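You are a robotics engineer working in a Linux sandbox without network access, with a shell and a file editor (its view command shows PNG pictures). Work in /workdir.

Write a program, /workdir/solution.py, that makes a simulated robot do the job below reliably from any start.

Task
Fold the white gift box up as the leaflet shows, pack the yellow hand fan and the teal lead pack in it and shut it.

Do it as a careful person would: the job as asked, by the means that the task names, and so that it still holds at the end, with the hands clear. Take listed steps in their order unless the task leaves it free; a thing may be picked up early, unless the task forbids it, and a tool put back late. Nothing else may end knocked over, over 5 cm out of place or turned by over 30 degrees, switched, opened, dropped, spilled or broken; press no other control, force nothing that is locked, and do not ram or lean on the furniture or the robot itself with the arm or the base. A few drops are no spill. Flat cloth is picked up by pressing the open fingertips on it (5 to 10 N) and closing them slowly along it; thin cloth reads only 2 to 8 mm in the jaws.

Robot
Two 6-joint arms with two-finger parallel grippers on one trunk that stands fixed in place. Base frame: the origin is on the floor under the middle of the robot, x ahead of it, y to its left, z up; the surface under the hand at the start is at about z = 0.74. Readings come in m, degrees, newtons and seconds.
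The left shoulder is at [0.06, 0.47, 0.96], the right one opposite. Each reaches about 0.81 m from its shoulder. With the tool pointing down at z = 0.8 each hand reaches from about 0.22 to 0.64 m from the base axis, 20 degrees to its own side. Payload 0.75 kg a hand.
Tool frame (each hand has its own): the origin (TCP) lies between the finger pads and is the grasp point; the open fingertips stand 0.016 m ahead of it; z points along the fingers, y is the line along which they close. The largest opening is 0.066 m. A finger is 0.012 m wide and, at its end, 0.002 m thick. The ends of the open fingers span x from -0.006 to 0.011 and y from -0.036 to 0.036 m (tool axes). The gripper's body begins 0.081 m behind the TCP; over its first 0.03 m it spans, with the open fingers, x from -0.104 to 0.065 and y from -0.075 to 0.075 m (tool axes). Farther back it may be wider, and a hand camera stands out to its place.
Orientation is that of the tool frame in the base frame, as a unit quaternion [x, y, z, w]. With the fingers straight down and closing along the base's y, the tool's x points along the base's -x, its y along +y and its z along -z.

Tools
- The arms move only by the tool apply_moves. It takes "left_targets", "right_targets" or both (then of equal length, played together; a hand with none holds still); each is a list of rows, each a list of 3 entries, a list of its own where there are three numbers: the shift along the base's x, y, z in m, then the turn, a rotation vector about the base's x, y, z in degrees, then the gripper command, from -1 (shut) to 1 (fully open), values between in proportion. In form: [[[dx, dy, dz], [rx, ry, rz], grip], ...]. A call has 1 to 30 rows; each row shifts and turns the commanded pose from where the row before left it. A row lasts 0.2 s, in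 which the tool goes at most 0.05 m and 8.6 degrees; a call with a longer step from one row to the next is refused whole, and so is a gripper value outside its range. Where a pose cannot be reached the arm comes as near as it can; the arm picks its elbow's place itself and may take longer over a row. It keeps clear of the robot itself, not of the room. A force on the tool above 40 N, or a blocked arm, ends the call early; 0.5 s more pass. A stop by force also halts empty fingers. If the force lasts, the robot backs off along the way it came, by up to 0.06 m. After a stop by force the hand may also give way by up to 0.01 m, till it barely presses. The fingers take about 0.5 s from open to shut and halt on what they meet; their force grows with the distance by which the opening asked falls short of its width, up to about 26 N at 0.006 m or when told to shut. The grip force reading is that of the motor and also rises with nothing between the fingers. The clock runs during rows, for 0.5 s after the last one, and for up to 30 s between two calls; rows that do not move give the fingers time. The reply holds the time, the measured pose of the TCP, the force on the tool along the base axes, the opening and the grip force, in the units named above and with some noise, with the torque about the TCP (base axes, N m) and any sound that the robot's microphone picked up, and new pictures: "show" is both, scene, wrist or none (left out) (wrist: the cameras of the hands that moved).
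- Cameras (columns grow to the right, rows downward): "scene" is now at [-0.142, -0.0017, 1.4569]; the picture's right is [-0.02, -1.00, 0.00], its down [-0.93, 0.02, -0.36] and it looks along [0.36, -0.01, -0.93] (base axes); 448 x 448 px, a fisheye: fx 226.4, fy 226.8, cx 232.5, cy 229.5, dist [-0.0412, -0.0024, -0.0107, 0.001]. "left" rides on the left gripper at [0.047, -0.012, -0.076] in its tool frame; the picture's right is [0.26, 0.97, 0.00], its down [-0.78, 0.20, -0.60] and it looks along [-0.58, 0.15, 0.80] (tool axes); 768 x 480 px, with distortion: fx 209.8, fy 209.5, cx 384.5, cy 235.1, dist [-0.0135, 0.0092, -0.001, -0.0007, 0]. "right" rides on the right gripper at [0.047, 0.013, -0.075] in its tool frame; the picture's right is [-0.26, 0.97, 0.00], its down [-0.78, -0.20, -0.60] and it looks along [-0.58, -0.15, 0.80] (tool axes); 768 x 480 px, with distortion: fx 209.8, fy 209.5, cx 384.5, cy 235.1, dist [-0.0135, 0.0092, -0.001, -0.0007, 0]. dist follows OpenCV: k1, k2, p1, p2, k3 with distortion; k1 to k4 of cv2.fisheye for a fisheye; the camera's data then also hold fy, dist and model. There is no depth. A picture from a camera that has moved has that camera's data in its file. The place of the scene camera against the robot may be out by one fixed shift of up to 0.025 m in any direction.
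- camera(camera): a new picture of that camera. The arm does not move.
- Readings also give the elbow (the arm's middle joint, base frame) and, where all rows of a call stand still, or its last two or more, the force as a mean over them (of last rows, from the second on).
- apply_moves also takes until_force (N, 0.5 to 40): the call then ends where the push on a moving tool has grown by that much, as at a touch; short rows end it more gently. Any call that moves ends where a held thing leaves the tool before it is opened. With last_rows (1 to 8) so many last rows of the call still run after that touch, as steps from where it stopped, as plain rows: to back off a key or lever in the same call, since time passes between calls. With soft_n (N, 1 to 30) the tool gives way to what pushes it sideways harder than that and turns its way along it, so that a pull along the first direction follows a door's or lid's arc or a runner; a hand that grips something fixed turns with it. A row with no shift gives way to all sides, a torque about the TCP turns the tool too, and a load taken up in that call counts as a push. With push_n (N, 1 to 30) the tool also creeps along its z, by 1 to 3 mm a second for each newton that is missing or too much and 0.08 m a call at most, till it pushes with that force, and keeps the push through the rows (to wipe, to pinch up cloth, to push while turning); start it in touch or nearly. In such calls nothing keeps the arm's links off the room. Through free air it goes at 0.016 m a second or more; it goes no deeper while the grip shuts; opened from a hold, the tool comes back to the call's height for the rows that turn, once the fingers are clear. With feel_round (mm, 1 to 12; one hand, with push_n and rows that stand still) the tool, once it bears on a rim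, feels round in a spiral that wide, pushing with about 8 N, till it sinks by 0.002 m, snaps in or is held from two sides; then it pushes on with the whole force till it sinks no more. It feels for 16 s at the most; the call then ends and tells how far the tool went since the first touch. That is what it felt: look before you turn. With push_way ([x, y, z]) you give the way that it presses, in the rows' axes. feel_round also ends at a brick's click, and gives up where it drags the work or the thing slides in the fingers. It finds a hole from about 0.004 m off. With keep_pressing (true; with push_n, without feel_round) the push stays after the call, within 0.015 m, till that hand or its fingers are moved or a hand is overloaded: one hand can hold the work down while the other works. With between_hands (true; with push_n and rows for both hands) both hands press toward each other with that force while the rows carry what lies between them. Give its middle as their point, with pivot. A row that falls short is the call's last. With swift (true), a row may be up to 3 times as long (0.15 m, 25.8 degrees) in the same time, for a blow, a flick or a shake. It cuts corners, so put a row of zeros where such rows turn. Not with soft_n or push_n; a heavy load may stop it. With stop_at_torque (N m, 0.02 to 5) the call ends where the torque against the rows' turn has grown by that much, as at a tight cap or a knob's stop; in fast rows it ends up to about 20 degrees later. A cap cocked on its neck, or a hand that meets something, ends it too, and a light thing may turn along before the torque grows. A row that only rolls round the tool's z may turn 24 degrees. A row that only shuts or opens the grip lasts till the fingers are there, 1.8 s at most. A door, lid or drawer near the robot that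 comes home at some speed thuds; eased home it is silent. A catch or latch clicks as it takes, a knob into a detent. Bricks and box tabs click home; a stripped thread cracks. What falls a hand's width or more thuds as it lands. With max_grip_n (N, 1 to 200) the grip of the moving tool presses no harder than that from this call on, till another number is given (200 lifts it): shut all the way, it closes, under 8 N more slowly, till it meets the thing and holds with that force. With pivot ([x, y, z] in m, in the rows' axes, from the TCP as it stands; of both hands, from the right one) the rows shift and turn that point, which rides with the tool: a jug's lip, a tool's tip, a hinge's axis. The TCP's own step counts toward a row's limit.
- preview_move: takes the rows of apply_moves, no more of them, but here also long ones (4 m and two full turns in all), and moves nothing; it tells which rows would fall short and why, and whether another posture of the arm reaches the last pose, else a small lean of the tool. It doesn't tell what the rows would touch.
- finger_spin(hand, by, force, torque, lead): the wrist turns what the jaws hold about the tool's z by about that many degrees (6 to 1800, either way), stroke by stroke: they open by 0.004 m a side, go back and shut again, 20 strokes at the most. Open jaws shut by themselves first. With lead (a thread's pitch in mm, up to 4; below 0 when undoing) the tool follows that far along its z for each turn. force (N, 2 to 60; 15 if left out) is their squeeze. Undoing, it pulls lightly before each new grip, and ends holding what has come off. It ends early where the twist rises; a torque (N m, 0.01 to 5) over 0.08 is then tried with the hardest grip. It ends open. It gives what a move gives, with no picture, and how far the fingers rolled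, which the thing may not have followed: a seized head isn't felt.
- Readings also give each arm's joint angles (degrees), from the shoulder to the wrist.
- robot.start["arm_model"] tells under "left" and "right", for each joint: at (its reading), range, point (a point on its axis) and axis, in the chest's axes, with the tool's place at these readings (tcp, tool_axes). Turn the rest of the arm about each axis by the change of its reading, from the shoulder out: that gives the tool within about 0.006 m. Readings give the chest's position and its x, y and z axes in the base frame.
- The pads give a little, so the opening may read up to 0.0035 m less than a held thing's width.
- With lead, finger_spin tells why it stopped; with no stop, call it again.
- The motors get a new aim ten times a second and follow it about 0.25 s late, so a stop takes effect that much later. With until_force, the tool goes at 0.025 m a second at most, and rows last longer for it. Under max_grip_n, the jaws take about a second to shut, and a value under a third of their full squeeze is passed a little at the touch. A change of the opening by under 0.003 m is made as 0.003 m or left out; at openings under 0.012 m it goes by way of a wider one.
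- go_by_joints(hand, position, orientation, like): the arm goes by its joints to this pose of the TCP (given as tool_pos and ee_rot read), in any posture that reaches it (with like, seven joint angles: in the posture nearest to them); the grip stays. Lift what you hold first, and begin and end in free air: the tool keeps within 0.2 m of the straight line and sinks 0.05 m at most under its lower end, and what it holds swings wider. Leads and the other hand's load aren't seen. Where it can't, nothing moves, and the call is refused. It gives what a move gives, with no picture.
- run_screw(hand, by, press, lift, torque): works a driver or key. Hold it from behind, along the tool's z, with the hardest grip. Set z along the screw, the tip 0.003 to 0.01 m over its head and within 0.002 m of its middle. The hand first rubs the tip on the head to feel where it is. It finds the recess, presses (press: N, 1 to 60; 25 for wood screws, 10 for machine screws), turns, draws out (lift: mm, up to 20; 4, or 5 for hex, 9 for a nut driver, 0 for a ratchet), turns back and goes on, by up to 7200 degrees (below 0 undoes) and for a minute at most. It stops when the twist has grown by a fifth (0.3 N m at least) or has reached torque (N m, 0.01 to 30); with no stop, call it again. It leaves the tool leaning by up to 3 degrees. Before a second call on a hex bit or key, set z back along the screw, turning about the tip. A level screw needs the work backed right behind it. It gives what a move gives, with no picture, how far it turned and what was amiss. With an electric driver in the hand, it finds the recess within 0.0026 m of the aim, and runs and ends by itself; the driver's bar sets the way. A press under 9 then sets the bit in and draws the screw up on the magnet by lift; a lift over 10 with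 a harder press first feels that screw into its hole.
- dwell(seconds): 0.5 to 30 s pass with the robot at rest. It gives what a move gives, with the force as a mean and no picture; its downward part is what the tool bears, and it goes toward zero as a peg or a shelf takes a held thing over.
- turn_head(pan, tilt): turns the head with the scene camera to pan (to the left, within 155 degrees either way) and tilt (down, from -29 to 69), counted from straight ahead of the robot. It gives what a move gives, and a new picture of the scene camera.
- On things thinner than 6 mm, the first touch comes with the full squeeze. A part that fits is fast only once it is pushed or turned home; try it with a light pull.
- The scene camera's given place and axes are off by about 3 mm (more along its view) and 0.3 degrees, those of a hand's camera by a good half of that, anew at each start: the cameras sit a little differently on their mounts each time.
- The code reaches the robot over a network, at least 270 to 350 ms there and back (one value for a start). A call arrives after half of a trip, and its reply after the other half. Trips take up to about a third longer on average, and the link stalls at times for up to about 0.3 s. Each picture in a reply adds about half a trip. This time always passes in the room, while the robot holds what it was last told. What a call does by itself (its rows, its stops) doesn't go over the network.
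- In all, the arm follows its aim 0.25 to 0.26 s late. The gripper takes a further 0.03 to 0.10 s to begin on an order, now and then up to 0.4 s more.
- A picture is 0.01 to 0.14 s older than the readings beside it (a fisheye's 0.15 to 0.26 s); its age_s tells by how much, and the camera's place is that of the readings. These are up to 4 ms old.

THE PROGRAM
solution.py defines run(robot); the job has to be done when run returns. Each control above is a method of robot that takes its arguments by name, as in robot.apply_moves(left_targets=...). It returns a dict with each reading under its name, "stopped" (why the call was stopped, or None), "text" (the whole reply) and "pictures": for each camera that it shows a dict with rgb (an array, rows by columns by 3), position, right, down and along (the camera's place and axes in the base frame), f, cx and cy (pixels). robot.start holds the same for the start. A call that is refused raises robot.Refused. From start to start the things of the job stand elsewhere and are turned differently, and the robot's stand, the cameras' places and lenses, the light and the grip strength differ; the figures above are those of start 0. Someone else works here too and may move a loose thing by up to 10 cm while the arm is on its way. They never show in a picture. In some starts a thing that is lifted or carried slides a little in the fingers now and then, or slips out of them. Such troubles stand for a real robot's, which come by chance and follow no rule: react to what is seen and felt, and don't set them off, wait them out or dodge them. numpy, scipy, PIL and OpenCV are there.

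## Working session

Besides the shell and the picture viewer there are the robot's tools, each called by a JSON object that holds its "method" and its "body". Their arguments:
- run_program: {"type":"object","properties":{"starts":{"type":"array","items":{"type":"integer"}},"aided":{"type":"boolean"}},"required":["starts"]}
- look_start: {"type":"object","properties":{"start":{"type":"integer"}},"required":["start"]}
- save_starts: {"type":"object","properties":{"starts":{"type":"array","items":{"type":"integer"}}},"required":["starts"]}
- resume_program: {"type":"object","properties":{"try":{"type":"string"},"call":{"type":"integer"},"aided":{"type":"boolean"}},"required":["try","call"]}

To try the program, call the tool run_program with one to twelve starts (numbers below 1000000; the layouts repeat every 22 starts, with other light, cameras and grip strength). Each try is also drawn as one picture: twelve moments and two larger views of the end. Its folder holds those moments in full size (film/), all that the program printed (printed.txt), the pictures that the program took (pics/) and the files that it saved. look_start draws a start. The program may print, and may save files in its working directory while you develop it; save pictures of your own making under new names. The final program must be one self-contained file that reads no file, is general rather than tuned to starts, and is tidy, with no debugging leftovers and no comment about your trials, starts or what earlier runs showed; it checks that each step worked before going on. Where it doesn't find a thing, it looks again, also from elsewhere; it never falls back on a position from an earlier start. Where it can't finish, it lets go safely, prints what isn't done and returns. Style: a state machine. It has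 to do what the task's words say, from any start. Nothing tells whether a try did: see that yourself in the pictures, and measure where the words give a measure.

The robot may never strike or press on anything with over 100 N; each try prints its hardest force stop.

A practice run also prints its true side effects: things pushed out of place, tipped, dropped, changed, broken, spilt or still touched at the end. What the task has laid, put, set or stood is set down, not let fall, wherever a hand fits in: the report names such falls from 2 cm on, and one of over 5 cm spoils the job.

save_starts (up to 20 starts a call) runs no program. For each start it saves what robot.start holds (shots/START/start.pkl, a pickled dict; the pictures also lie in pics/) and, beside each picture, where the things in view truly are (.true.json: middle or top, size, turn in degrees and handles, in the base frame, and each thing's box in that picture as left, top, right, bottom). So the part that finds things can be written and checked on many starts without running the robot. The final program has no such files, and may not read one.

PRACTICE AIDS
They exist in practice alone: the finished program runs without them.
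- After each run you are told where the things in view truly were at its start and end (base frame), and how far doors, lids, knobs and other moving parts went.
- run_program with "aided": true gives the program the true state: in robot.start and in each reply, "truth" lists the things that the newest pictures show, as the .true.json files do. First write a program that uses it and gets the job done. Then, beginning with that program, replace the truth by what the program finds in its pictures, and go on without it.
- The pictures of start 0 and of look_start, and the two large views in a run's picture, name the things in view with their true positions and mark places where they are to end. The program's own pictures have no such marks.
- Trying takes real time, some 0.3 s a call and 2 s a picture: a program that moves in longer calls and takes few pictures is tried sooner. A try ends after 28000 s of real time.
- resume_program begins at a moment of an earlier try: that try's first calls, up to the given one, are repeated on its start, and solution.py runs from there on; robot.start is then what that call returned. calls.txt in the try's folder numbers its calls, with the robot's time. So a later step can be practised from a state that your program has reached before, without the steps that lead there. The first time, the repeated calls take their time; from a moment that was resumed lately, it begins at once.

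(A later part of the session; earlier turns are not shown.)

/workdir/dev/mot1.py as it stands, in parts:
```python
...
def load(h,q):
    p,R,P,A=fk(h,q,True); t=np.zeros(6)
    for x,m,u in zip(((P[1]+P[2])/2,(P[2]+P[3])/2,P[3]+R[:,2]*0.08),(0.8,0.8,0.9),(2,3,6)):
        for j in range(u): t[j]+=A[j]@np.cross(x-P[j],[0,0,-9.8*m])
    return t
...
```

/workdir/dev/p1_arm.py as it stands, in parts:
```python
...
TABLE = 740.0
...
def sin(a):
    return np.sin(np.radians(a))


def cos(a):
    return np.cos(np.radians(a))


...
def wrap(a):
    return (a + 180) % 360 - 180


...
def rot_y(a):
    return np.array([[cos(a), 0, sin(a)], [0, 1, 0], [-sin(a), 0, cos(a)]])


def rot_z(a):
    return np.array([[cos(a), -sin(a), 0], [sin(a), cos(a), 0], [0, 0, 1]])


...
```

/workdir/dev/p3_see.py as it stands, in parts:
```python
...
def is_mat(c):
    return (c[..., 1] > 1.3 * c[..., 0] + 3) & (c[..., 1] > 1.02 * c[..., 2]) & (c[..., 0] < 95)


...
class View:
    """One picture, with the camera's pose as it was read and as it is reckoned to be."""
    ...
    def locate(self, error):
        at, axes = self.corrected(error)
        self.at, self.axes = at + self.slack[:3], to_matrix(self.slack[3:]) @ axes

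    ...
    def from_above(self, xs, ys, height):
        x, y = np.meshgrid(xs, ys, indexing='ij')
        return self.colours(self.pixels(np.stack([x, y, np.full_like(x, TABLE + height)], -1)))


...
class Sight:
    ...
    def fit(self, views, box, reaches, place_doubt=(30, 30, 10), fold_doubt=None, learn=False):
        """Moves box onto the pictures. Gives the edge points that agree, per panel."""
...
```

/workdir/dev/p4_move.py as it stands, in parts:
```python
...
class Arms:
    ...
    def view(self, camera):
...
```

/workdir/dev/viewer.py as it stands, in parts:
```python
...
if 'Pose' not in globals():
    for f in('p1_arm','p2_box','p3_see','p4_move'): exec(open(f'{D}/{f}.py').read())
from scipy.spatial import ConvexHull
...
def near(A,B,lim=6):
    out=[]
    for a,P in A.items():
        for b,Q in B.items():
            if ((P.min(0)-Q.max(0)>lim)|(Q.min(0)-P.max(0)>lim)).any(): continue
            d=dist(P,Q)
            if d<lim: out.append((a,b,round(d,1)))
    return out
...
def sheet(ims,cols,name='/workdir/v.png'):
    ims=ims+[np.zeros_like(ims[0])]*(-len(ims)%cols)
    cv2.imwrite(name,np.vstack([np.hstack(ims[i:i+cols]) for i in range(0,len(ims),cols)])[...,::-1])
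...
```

View /workdir/v.png

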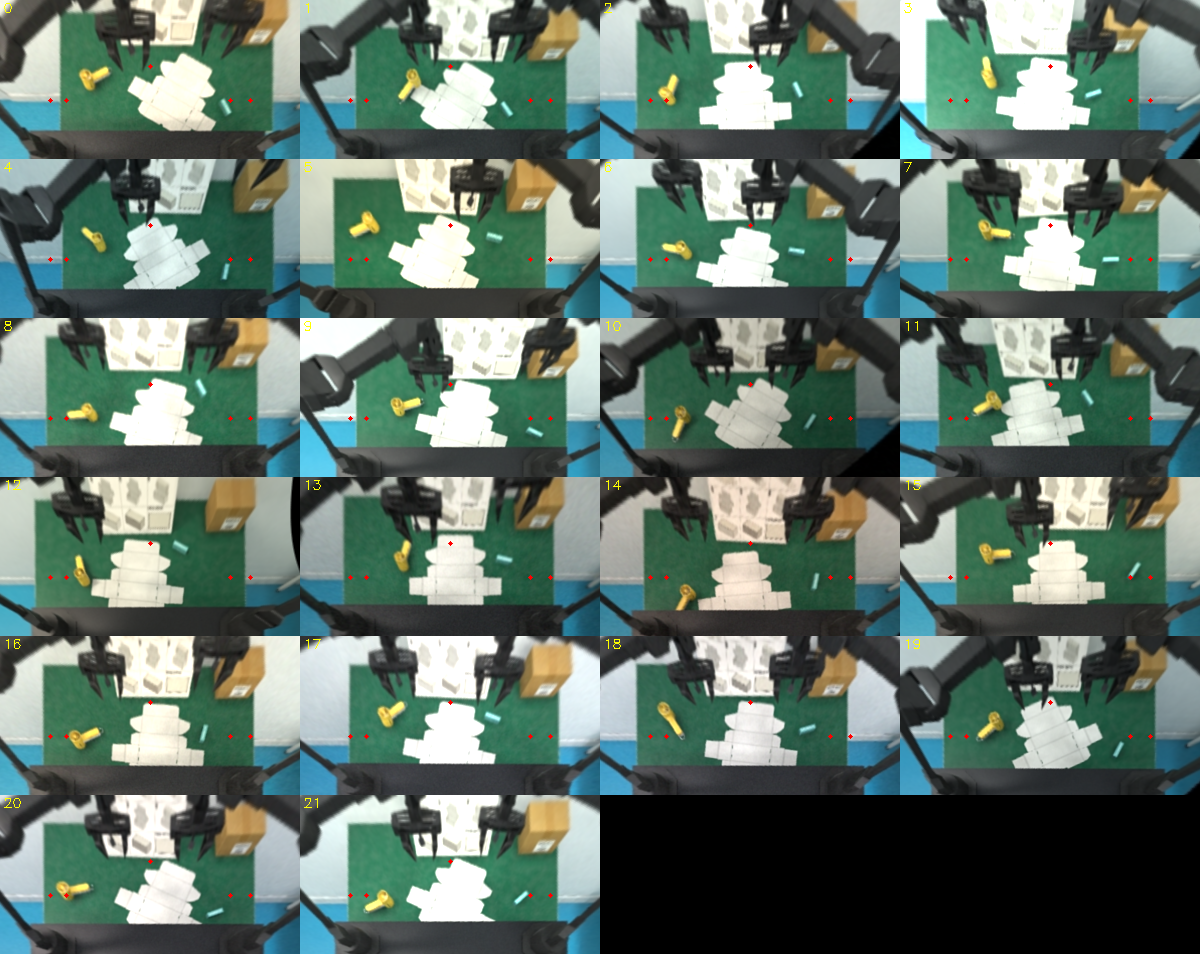

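```bash
cd /workdir && cat > dev/p3t_things.py <<'E'
# ---------------------------------------------------------------- the things to pack
# A thing's frame: origin on the table under its middle, x along it (the fan's toward the end of its handle).

def is_yellow(c):
    """Colours here are relative to the mat's."""
    return (c[..., 0] > 1.7 * c[..., 1]) & (c[..., 2] < 0.88 * c[..., 1]) & (c[..., 1] > 0.55)


def is_teal(c):
    red, blue = c[..., 0] / (c[..., 1] + 0.01) - 1, c[..., 2] / (c[..., 1] + 0.01) - 1
    return (blue > 0.14) & (blue < 0.45) & (blue > 0.5 * red) & (red > 0.05) & (c[..., 1] > 0.9)


def block(*ends):
    """Corners of a block from its ends, each as x, half width, bottom and top."""
    return np.array([(x, y, z) for x, half, *heights in ends for y in (-half, half) for z in heights], float)


def drum(centre, tilt, *rings):
    """Points round a drum from its rings, each as height along the axis and radius."""
    a = np.arange(0, 360, 20)
    return np.vstack([np.c_[r * cos(a), r * sin(a), np.full(len(a), h)] for h, r in rings]) @ rot_y(tilt).T + centre


class Thing:
    """Colour, convex parts, and how it is gripped and where it lies in the box (x, y, yaw)."""

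    def __init__(self, name, hand, colour, parts, grip, width, tilt, yaws, bed, clear):
        self.name, self.hand, self.colour, self.parts = name, hand, colour, parts
        self.grip, self.width, self.tilt, self.yaws, self.bed, self.clear = np.array(grip, float), width, tilt, yaws, bed, clear

    def solids(self, place):
        return [part @ rot_z(place[2]).T + [place[0], place[1], TABLE] for part in self.parts]


LEAD_PACK = Thing('lead pack', 'right', is_teal, [block((-45, 12, 0, 22), (45, 12, 0, 22))],
                  grip=(0, 0, 7), width=23, tilt=15, yaws=(0, 180), bed=(4, 54, -90), clear=320)
HAND_FAN = Thing('hand fan', 'left', is_yellow, [drum((-58.6, 0, 33.5), 13, (-27.5, 27), (27.5, 30)), block((-32, 16, 12, 42), (84, 16, 0, 25))],
                 grip=(-4, 0, 14), width=33, tilt=10, yaws=(0,), bed=(-4, 0, 90), clear=400)
THINGS = (LEAD_PACK, HAND_FAN)
TABLE_XS, TABLE_YS = np.arange(170, 680, 3.0), np.arange(-660, 660, 3.0)


def evidence_for(thing, view):
    """For each pixel: 1 where it has the thing's colour, -1 where it is mat, else 0."""
    top = view.from_above(TABLE_XS, TABLE_YS, 0)
    mat = top[is_mat(top)]
    if len(mat) < 100:
        return np.zeros(view.rgb.shape[:2], np.float32)
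    coloured = thing.colour(view.rgb / np.median(mat, axis=0))
    return np.where(coloured, 1, -1.0 * is_mat(view.rgb)).astype(np.float32)


def outline_score(thing, place, view, evidence):
    """The evidence within the thing's outline at that place, and the outline's area, in pixels."""
    hulls = [view.pixels(solid) for solid in thing.solids(place)]
    corner = np.floor(np.vstack(hulls).min(0)) - 1
    size = np.clip(np.ceil(np.vstack(hulls).max(0)) + 2 - corner, 1, 600).astype(int)
    zoom = int(np.clip(240 // size.max(), 1, 6))
    mask = np.zeros(size[::-1] * zoom, np.uint8)
    for hull in hulls:
        points = np.clip(((hull - corner + 0.5) * zoom - 0.5) * 16, -20000, 20000).astype(np.int32)
        cv2.fillConvexPoly(mask, cv2.convexHull(points), 1, shift=4)
    mask = cv2.resize(mask.astype(np.float32), tuple(size), interpolation=cv2.INTER_AREA)
    window = cv2.warpAffine(evidence, np.c_[np.eye(2), -corner], tuple(size), flags=cv2.INTER_NEAREST)
    return float((mask * window).sum()), float(mask.sum())


def find_thing(thing, view, near=None):
    """Place (x, y, yaw) of a thing in a picture, or None; with near, it is sought within 150 mm of that place."""
    evidence = evidence_for(thing, view)
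    x, y = np.meshgrid(TABLE_XS, TABLE_YS, indexing='ij')
    pixels = view.pixels(np.stack([x, y, np.full_like(x, TABLE + 20)], -1))
    blob = cv2.remap(evidence, *np.moveaxis(np.clip(pixels, -50, 2000).astype(np.float32), -1, 0), cv2.INTER_NEAREST) > 0
    if near is not None:
        blob &= np.hypot(x - near[0], y - near[1]) < 240
    _, labels = cv2.connectedComponents(cv2.dilate(blob.astype(np.uint8), np.ones((5, 5))))
    sizes = np.bincount(labels[blob], minlength=1)
    if sizes.max() < 40:
        return None
    points = np.c_[x[blob], y[blob]][labels[blob] == sizes.argmax()]

    def score(place):
        return outline_score(thing, place, view, evidence)[0]

    starts = sorted((np.array([*points.mean(0), yaw]) for yaw in range(0, 360 // len(thing.yaws), 20)), key=score)
    fits = []
    for place in starts[-5:]:
        best = score(place)
        for size in (12, 6, 3, 1.5, 0.7):
            for _ in range(10):
                steps = np.vstack([rot_z(place[2]).T * [1, 1, 0.8], [[-sin(place[2]), cos(place[2]), turn] for turn in (1, -1)]]) * size
                tries = [place + step for step in np.vstack([steps, -steps])]
                scores = list(map(score, tries))
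                if max(scores) <= best:
                    break
                best, place = max(scores), tries[int(np.argmax(scores))]
        fits.append((best, place))
    best, place = max(fits, key=lambda fit: fit[0])
    return place if best > 0.3 * outline_score(thing, place, view, evidence)[1] else None


E
sed -i "s/for f in('p1_arm','p2_box','p3_see','p4_move')/for f in('p1_arm','p2_box','p3_see','p3t_things','p4_move')/" dev/viewer.py
sed -i 's/p\[1-9\]_\*.py/p[1-9]*_*.py/' mr; cat mk; ls dev/p[1-9]*_*.py
cat > dev/an12.py <<'E'
exec(open('/workdir/dev/viewer.py').read().split("if __name__")[0])
import json,glob,time
np.set_printoptions(precision=1,suppress=True,linewidth=200)
def over(v,th,place,k=3,size=(300,300)):
    c=v.pixels(np.array([place[0],place[1],760.])); im=cv2.warpAffine(np.clip(v.rgb*1.2,0,255).astype(np.uint8),np.array([[k,0,size[0]/2-k*c[0]],[0,k,size[1]/2-k*c[1]]]),size,flags=cv2.INTER_CUBIC)
    for s in th.solids(place): cv2.polylines(im,[cv2.convexHull(((v.pixels(s)-c)*k+np.array(size)/2).astype(np.int32))],True,(255,0,0),1)
    return im
L=pickle.load(open('/workdir/runs/059_start2/log.pkl','rb')); ims=[]
for l in L:
    for cam in l['r']['pictures']:
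        if (l['n'],cam) in((177,'right'),(188,'left'),(187,'left'),(187,'scene')) or (l['n']<178 and cam=='scene'):
            v=View(cam,l['r']); v.locate(l['error'][cam])
            for th,true in((LEAD_PACK,(440,-285,-155)),(HAND_FAN,(448,446,-15))):
                if cam not in('scene',th.hand): continue
                t=time.time(); p=find_thing(th,v); print(l['n'],cam,th.name,p,None if p is None else np.r_[p[:2]-true[:2]-l['gauge'][:2],wrap(p[2]-true[2])],'%.1fs'%(time.time()-t))
                if p is not None: ims.append(over(v,th,p,4 if cam=='scene' else 1,(330,330)))
sheet(ims,4)
for s in range(22):
    r=pickle.load(open(f'/workdir/shots/{s}/start.pkl','rb')); v=View('scene',r); T=json.load(open(glob.glob(f'/workdir/shots/{s}/pics/*scene*.true.json')[0])); T=T if isinstance(T,list) else T['things']; o=[]
    for th in THINGS:
        t=[t for t in T if th.name in t['name']][0]; p=find_thing(th,v)
        o.append(None if p is None else np.r_[p[:2]-np.array(t['centre'][:2])*1000,wrap((p[2]-t['yaw'])*len(th.yaws))/len(th.yaws)])
    print(s,*o)
E
python3 dev/an12.py
```

```text
#!/bin/bash
cd /workdir/dev; cat "$@" > ../solution.py; python3 -m py_compile ../solution.py
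dev/p1_arm.py
dev/p2_box.py
dev/p3_see.py
dev/p3t_things.py
dev/p4_move.py
dev/p5_hands.py
dev/p6_job.py
dev/p7_pack.py
177 right lead pack [ 444. -291.   21.] [ -0.2  -4.  176. ] 0.2s
187 scene lead pack [423.   57.8 101.1] [ -21.2  344.7 -103.9] 0.2s
187 scene hand fan [447.8 443.5 -13.2] [-4.4 -0.6  1.8] 0.2s
188 left hand fan [449.7 444.5 344.2] [-2.5  0.4 -0.8] 0.5s
0 [-2.1  5.9 -1.9] [ 1.7 31.  -0.5]
1 [13.3 -8.8 -1.5] [22.5 -6.9  0.3]
2 [13.8  8.6  0.3] [ 4. 19.  3.]
3 [9.4 9.1 2.9] [-0.4 18.5  0.4]
4 [ 7.  -0.3 -2.2] [-3.6  4.3 -0.2]
5 [10.4 16.9  1.1] [15.5 22.4 -2.6]
6 [20.  11.3  0.9] [12.6  7.9 -2.3]
7 [ 0.4 -9.   0.2] [ 0.2  9.7 -0.2]
8 [30.  -1.7  1.6] [20.  -1.8 -2.3]
9 None [11.6  1.8  0.1]
10 [8.6 4.  1.5] [10.7 15.5  0.3]
11 [26.3 -7.3 -0.3] [27.4 -4.6  0.7]
12 [ 0.4 19.8 -2. ] [-12.8  18.5   1. ]
13 [18.5 14.1 -0.4] [ 9.4 22.3  1.3]
14 [-7.9  7.   0.7] [-5.5 17.2 -1.3]
15 [18.8 -8.5  1.7] [15.2  6.9 -0.4]
16 [ 2.6 14.8 -2.2] [ 3.3 29.2 -0.7]
17 [ 11.8 -14.3   0.2] [ 8.4 -3.9  3.3]
18 [11.6  5.3  1. ] [21.4 20.4 -0.8]
19 [-2.1  3.   1.7] [ 0.5 15.5 -1.1]
20 [11.9 11.8 -0.1] [11.4 31.9 -0.7]
21 [23.6 -4.9  0. ] [21.1 -4.1 -2. ]
```

View /workdir/v.png

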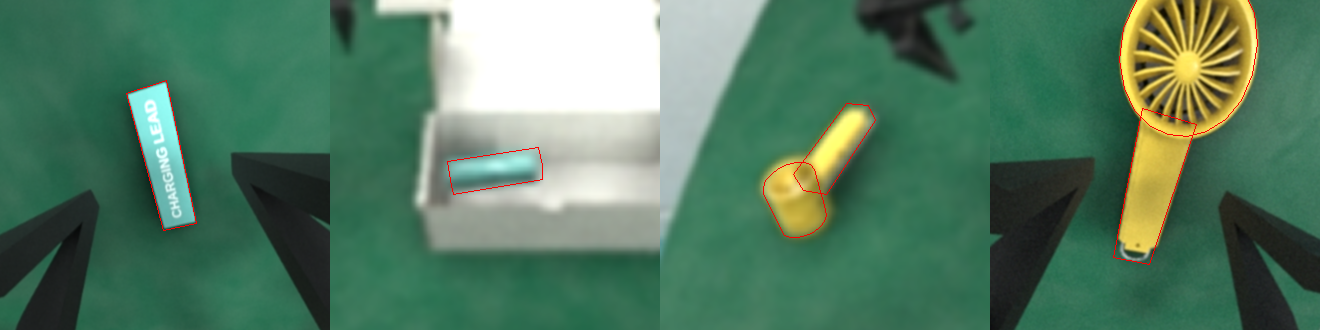

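```bash
cd /workdir; ls dev; wc -l dev/p*.py dev/st.py dev/dbg.py; cat mr
```

```text
aim.py
an1.py
an10.py
an11.py
an12.py
an2.py
an3.py
an4.py
an5.py
an6.py
an7.py
an8.py
an9.py
b1.py
b2.py
b3.py
b4.py
b5.py
b6.py
b7.py
b8.py
dbg.py
dry.py
e1.py
e2.py
e3.py
e4.py
e5.py
e6.py
kin.py
lg.py
mot0.py
mot1.py
ov.py
p1_arm.py
p2_box.py
p3_see.py
p3t_things.py
p4_move.py
p5_hands.py
p6_job.py
p7_pack.py
roof.py
sheet.py
st.py
state.py
t1.py
t2.py
t3.py
t4.py
viewer.py
vis.py
x0.py
x1.py
x2.py
x3.py
x4.py
x5.py
  122 dev/p1_arm.py
  118 dev/p2_box.py
  237 dev/p3_see.py
  102 dev/p3t_things.py
  174 dev/p4_move.py
  121 dev/p5_hands.py
  225 dev/p6_job.py
  123 dev/p7_pack.py
    1 dev/st.py
   65 dev/dbg.py
 1288 total
#!/bin/bash
# mr BODY [RUN CALL] : build with the debug harness, optionally from a saved moment
cd /workdir/dev; ST=""
if [ -n "$2" ]; then python3 state.py $2 $3; ST=st.py; fi
../mk p[1-9]*_*.py $ST dbg.py $1.py
```

```bash
cd /workdir; cat dev/p1_arm.py dev/p2_box.py
```

```text
"""Fold the white gift box, pack the hand fan and the lead pack in it, and shut it."""
import re
from functools import partial

import cv2
import numpy as np
from scipy.spatial.transform import Rotation

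# ---------------------------------------------------------------- geometry and kinematics
# Lengths are in mm and angles in degrees throughout; only the robot's own calls use metres.

HANDS = ('left', 'right')
SIDE = {'left': 1, 'right': -1}
OTHER = {'left': 'right', 'right': 'left'}
TABLE = 740.0
UP = np.array([0.0, 0.0, 1.0])
TIP = np.array([2.5, 0.0, 16.0])            # middle of the shut fingertips in the tool frame
UPPER_ARM = np.array([59.55, 0.0, 300.0])
FOREARM, WRIST = 300.0, 199.8
JOINT_MIN = np.array([-175, -104, 14, -175, -105, -175])
JOINT_MAX = np.array([175, 70, 178, 175, 126, 175])


def sin(a):
    return np.sin(np.radians(a))


def cos(a):
    return np.cos(np.radians(a))


def atan2(y, x):
    return np.degrees(np.arctan2(y, x))


def wrap(a):
    return (a + 180) % 360 - 180


def unit(v):
    v = np.asarray(v, float)
    return v / (np.linalg.norm(v, axis=-1, keepdims=True) + 1e-12)


def rot_x(a):
    return np.array([[1, 0, 0], [0, cos(a), -sin(a)], [0, sin(a), cos(a)]])


def rot_y(a):
    return np.array([[cos(a), 0, sin(a)], [0, 1, 0], [-sin(a), 0, cos(a)]])


def rot_z(a):
    return np.array([[cos(a), -sin(a), 0], [sin(a), cos(a), 0], [0, 0, 1]])


def to_matrix(v):
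    return Rotation.from_rotvec(v, degrees=True).as_matrix()


def to_vector(R):
    return Rotation.from_matrix(R).as_rotvec(degrees=True)


def tool_axes(along, closing):
    """Tool orientation with the fingers along one direction and closing as near as can be along another."""
    z = unit(along)
    y = unit(closing - z * np.dot(closing, z))
    return np.array([np.cross(y, z), y, z]).T


def shoulder(hand):
    return np.array([60.0, 470.0 * SIDE[hand], 960.0])


def chain(hand, q):
    """Elbow, wrist, tool orientation and the six joint axes."""
    s = SIDE[hand]
    waist = rot_z(-s * q[0])
    upper = waist @ rot_y(q[1])
    fore = upper @ rot_y(q[2])
    rolled = fore @ rot_z(-s * q[3])
    R = rolled @ rot_y(q[4]) @ rot_z(-s * q[5])
    elbow = shoulder(hand) + upper @ UPPER_ARM
    axes = [-s * UP, waist[:, 1], waist[:, 1], -s * fore[:, 2], rolled[:, 1], -s * R[:, 2]]
    return elbow, elbow + fore[:, 2] * FOREARM, R, axes


def forward(hand, q):
    _, wrist, R, _ = chain(hand, q)
    return wrist + R[:, 2] * WRIST, R


def inverse(hand, p, R, near=None):
    """Joint angles for a TCP pose, with the wrist bent as at `near` or else down; None if it is out of reach."""
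    s = SIDE[hand]
    w = p - R[:, 2] * WRIST - shoulder(hand)
    upper, offset = np.linalg.norm(UPPER_ARM), atan2(UPPER_ARM[0], UPPER_ARM[2])
    c = (w @ w - upper ** 2 - FOREARM ** 2) / (2 * upper * FOREARM)
    if abs(c) > 1:
        return None
    bend, waist = np.degrees(np.arccos(c)), atan2(w[1], w[0])
    lift = atan2(np.hypot(w[0], w[1]), w[2]) - atan2(FOREARM * sin(bend), upper + FOREARM * c) - offset
    M = (rot_z(waist) @ rot_y(lift + bend + offset)).T @ R
    pitch = np.degrees(np.arccos(np.clip(M[2, 2], -1, 1)))
    roll, spin = -s * atan2(M[1, 2], M[0, 2]), -s * atan2(M[2, 1], -M[2, 0])
    arm = [-s * waist, lift, bend + offset]
    postures = [np.array(arm + [roll, pitch, spin]), np.array(arm + [wrap(roll + 180), -pitch, wrap(spin + 180)])]
    return postures[0] if near is None else min(postures, key=lambda q: np.abs(q - near).sum())


def motor_aim(hand, q, lean):
    """The aim under which the soft joints come to rest at q; lean (-1 to 1) is the way each one last turned."""
    elbow, wrist, R, axes = chain(hand, q)
    origins = [shoulder(hand)] * 2 + [elbow] + [wrist] * 3
    weights = (((origins[0] + elbow) / 2, 7.8, 2), ((elbow + wrist) / 2, 7.8, 3), (wrist + R[:, 2] * 80, 8.8, 6))
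    load = np.array([sum(axes[j] @ np.cross(at - origins[j], -UP) * n for at, n, upto in weights if j < upto)
                     for j in range(6)]) / 1000
    friction = np.array([0.11, 0.15 + 0.14 * abs(load[1]), 0.33, 0.13, 0.23, 0.18])
    return q + friction * lean - load * [0, 0.19, 0.13, 0.6, 0.3, 0]


# ---------------------------------------------------------------- the box
# Box frame: origin under the middle of the floor, x toward the lid, y to the left.

CARD = 1.5
HALF_W, HALF_L, HEIGHT = 53.5, 118.2, 75.0


def _panels():
    """name -> (parent, point on the hinge, way the flat panel runs from the hinge, outline)."""
    def both(half):
        return half + [(x, -y) for x, y in half[::-1]]

    ear = [(126.5, 116), (124.5, 139), (112.5, 164), (58, 164), (55.3, 160), (55.3, 116)]
    wing = [(229, 110), (204, 175.5), (175, 175.5), (158, 165), (146, 152), (136, 137), (131, 123), (129.5, 110)]
    panels = {
        'floor': (None, (0, 0), (0, 0), both([(-53.5, 118.2), (53.5, 118.2)])),
        'front': ('floor', (-53.5, 0), (-1, 0), both([(-128.5, 116), (-53.5, 116)])),
        'back': ('floor', (53.5, 0), (1, 0), both([(53.5, 116), (128.5, 116)])),
        'lid': ('back', (128.5, 0), (1, 0), both([(128.5, 110), (233, 110)])),
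        'flap': ('lid', (233, 0), (1, 0), both([(233, 106.5), (281, 106.5), (296, 100), (302.5, 85)])),
    }
    for hand, s in SIDE.items():
        for name, parent, y, outline in (
                ('front ear', 'front', 116, [(-x, y) for x, y in ear]),
                ('back ear', 'back', 116, ear),
                ('wing', 'lid', 110, wing),
                ('outer', 'floor', 118.2, [(-54, 118.2), (-54, 193.3), (54, 193.3), (54, 118.2)]),
                ('top', hand + ' outer', 193.3, [(-51.5, 193.3), (-51.5, 198), (51.5, 198), (51.5, 193.3)]),
                ('inner', hand + ' top', 198, [(-51, 198), (-48.5, 271.5), (48.5, 271.5), (51, 198)])):
            panels[hand + ' ' + name] = (parent, (0, s * y), (0, s), [(x, s * y) for x, y in outline])
    return {name: (parent, np.array([*hinge, 0.0]), np.array([*out, 0.0]), np.array(outline, float))
            for name, (parent, hinge, out, outline) in panels.items()}


PANELS = _panels()
NAMES = list(PANELS)
FOLDS = NAMES[1:]


def _edge_samples():
    """Points along the panels' edges: panel number, place, outward direction and whether it is a cut edge."""
    rows = []
    for i, (parent, hinge, out, outline) in enumerate(PANELS.values()):
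        children = [p for p in PANELS.values() if p[0] == NAMES[i]]
        for a, b in zip(outline, np.roll(outline, -1, axis=0)):
            length = np.linalg.norm(b - a)
            normal = unit([b[1] - a[1], a[0] - b[0]])
            normal *= np.sign(normal @ (a - outline.mean(0)))
            if length < 10:
                continue
            for t in np.arange(3, length - 2, 5) / length:
                at = a + t * (b - a)
                crease = any(abs((at - h[:2]) @ o[:2]) < 0.5 and o.any() for _, h, o, _ in children + [PANELS[NAMES[i]]])
                notch = at[0] < -128 and abs(at[1]) < 12
                tab = abs(at[1]) > 271 and 17 < abs(at[0]) < 39
                if not notch and not tab:
                    rows.append((i, *at, *normal, not crease))
    rows = np.array(rows)
    flat = np.zeros((len(rows), 1))
    return rows[:, 0].astype(int), np.c_[rows[:, 1:3], flat], np.c_[rows[:, 3:5], flat], rows[:, 5] > 0


EDGE_PANEL, EDGE_AT, EDGE_OUT, EDGE_CUT = _edge_samples()


def lineage(name):
    return [name] + lineage(PANELS[name][0]) if name else []


CARRIES = np.array([[fold in lineage(name) for fold in FOLDS] for name in NAMES])


class Box:
    """Where the box lies (x, y, yaw) and how far each crease is folded."""

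    def __init__(self, place, folds=None):
        self.place = np.array(place, float)
        self.folds = dict(folds or dict.fromkeys(FOLDS, 0.0))

    def copy(self):
        return Box(self.place, self.folds)

    @property
    def axes(self):
        return rot_z(self.place[2])

    def point(self, x, y, z):
        return self.axes @ [x, y, z] + [self.place[0], self.place[1], TABLE]

    def local(self, p):
        return (p - self.point(0, 0, 0)) @ self.axes

    def frames(self):
        """name -> (R, t) that takes a point of the flat blank's middle plane to the room."""
        frames = {'floor': (self.axes, self.point(0, 0, CARD / 2))}
        for name in FOLDS:
            parent, hinge, out, _ = PANELS[name]
            R, t = frames[parent]
            turn = (rot_y(-out[0] * self.folds[name]) if out[0] else rot_x(out[1] * self.folds[name]))
            frames[name] = (R @ turn, t + R @ (hinge - turn @ hinge))
        return frames


def first_hit(frames, origin, through):
    """How far each ray from origin goes till it meets card, as a share of the way to its point `through`."""
    nearest = np.full(len(through), np.inf)
    for name, (R, t) in frames.items():
        start, way = (origin - t) @ R, (through - origin) @ R
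        share = -start[2] / np.where(np.abs(way[:, 2]) < 1e-9, 1e-9, way[:, 2])
        at = start[:2] + share[:, None] * way[:, :2]
        outline = PANELS[name][3]
        side = np.roll(outline, -1, axis=0) - outline
        cross = side[:, 0] * (at[:, 1:] - outline[:, 1]) - side[:, 1] * (at[:, :1] - outline[:, 0])
        inside = ((cross >= 0).all(1) | (cross <= 0).all(1)) & (share > 0)
        nearest = np.where(inside, np.minimum(nearest, share), nearest)
    return nearest
```

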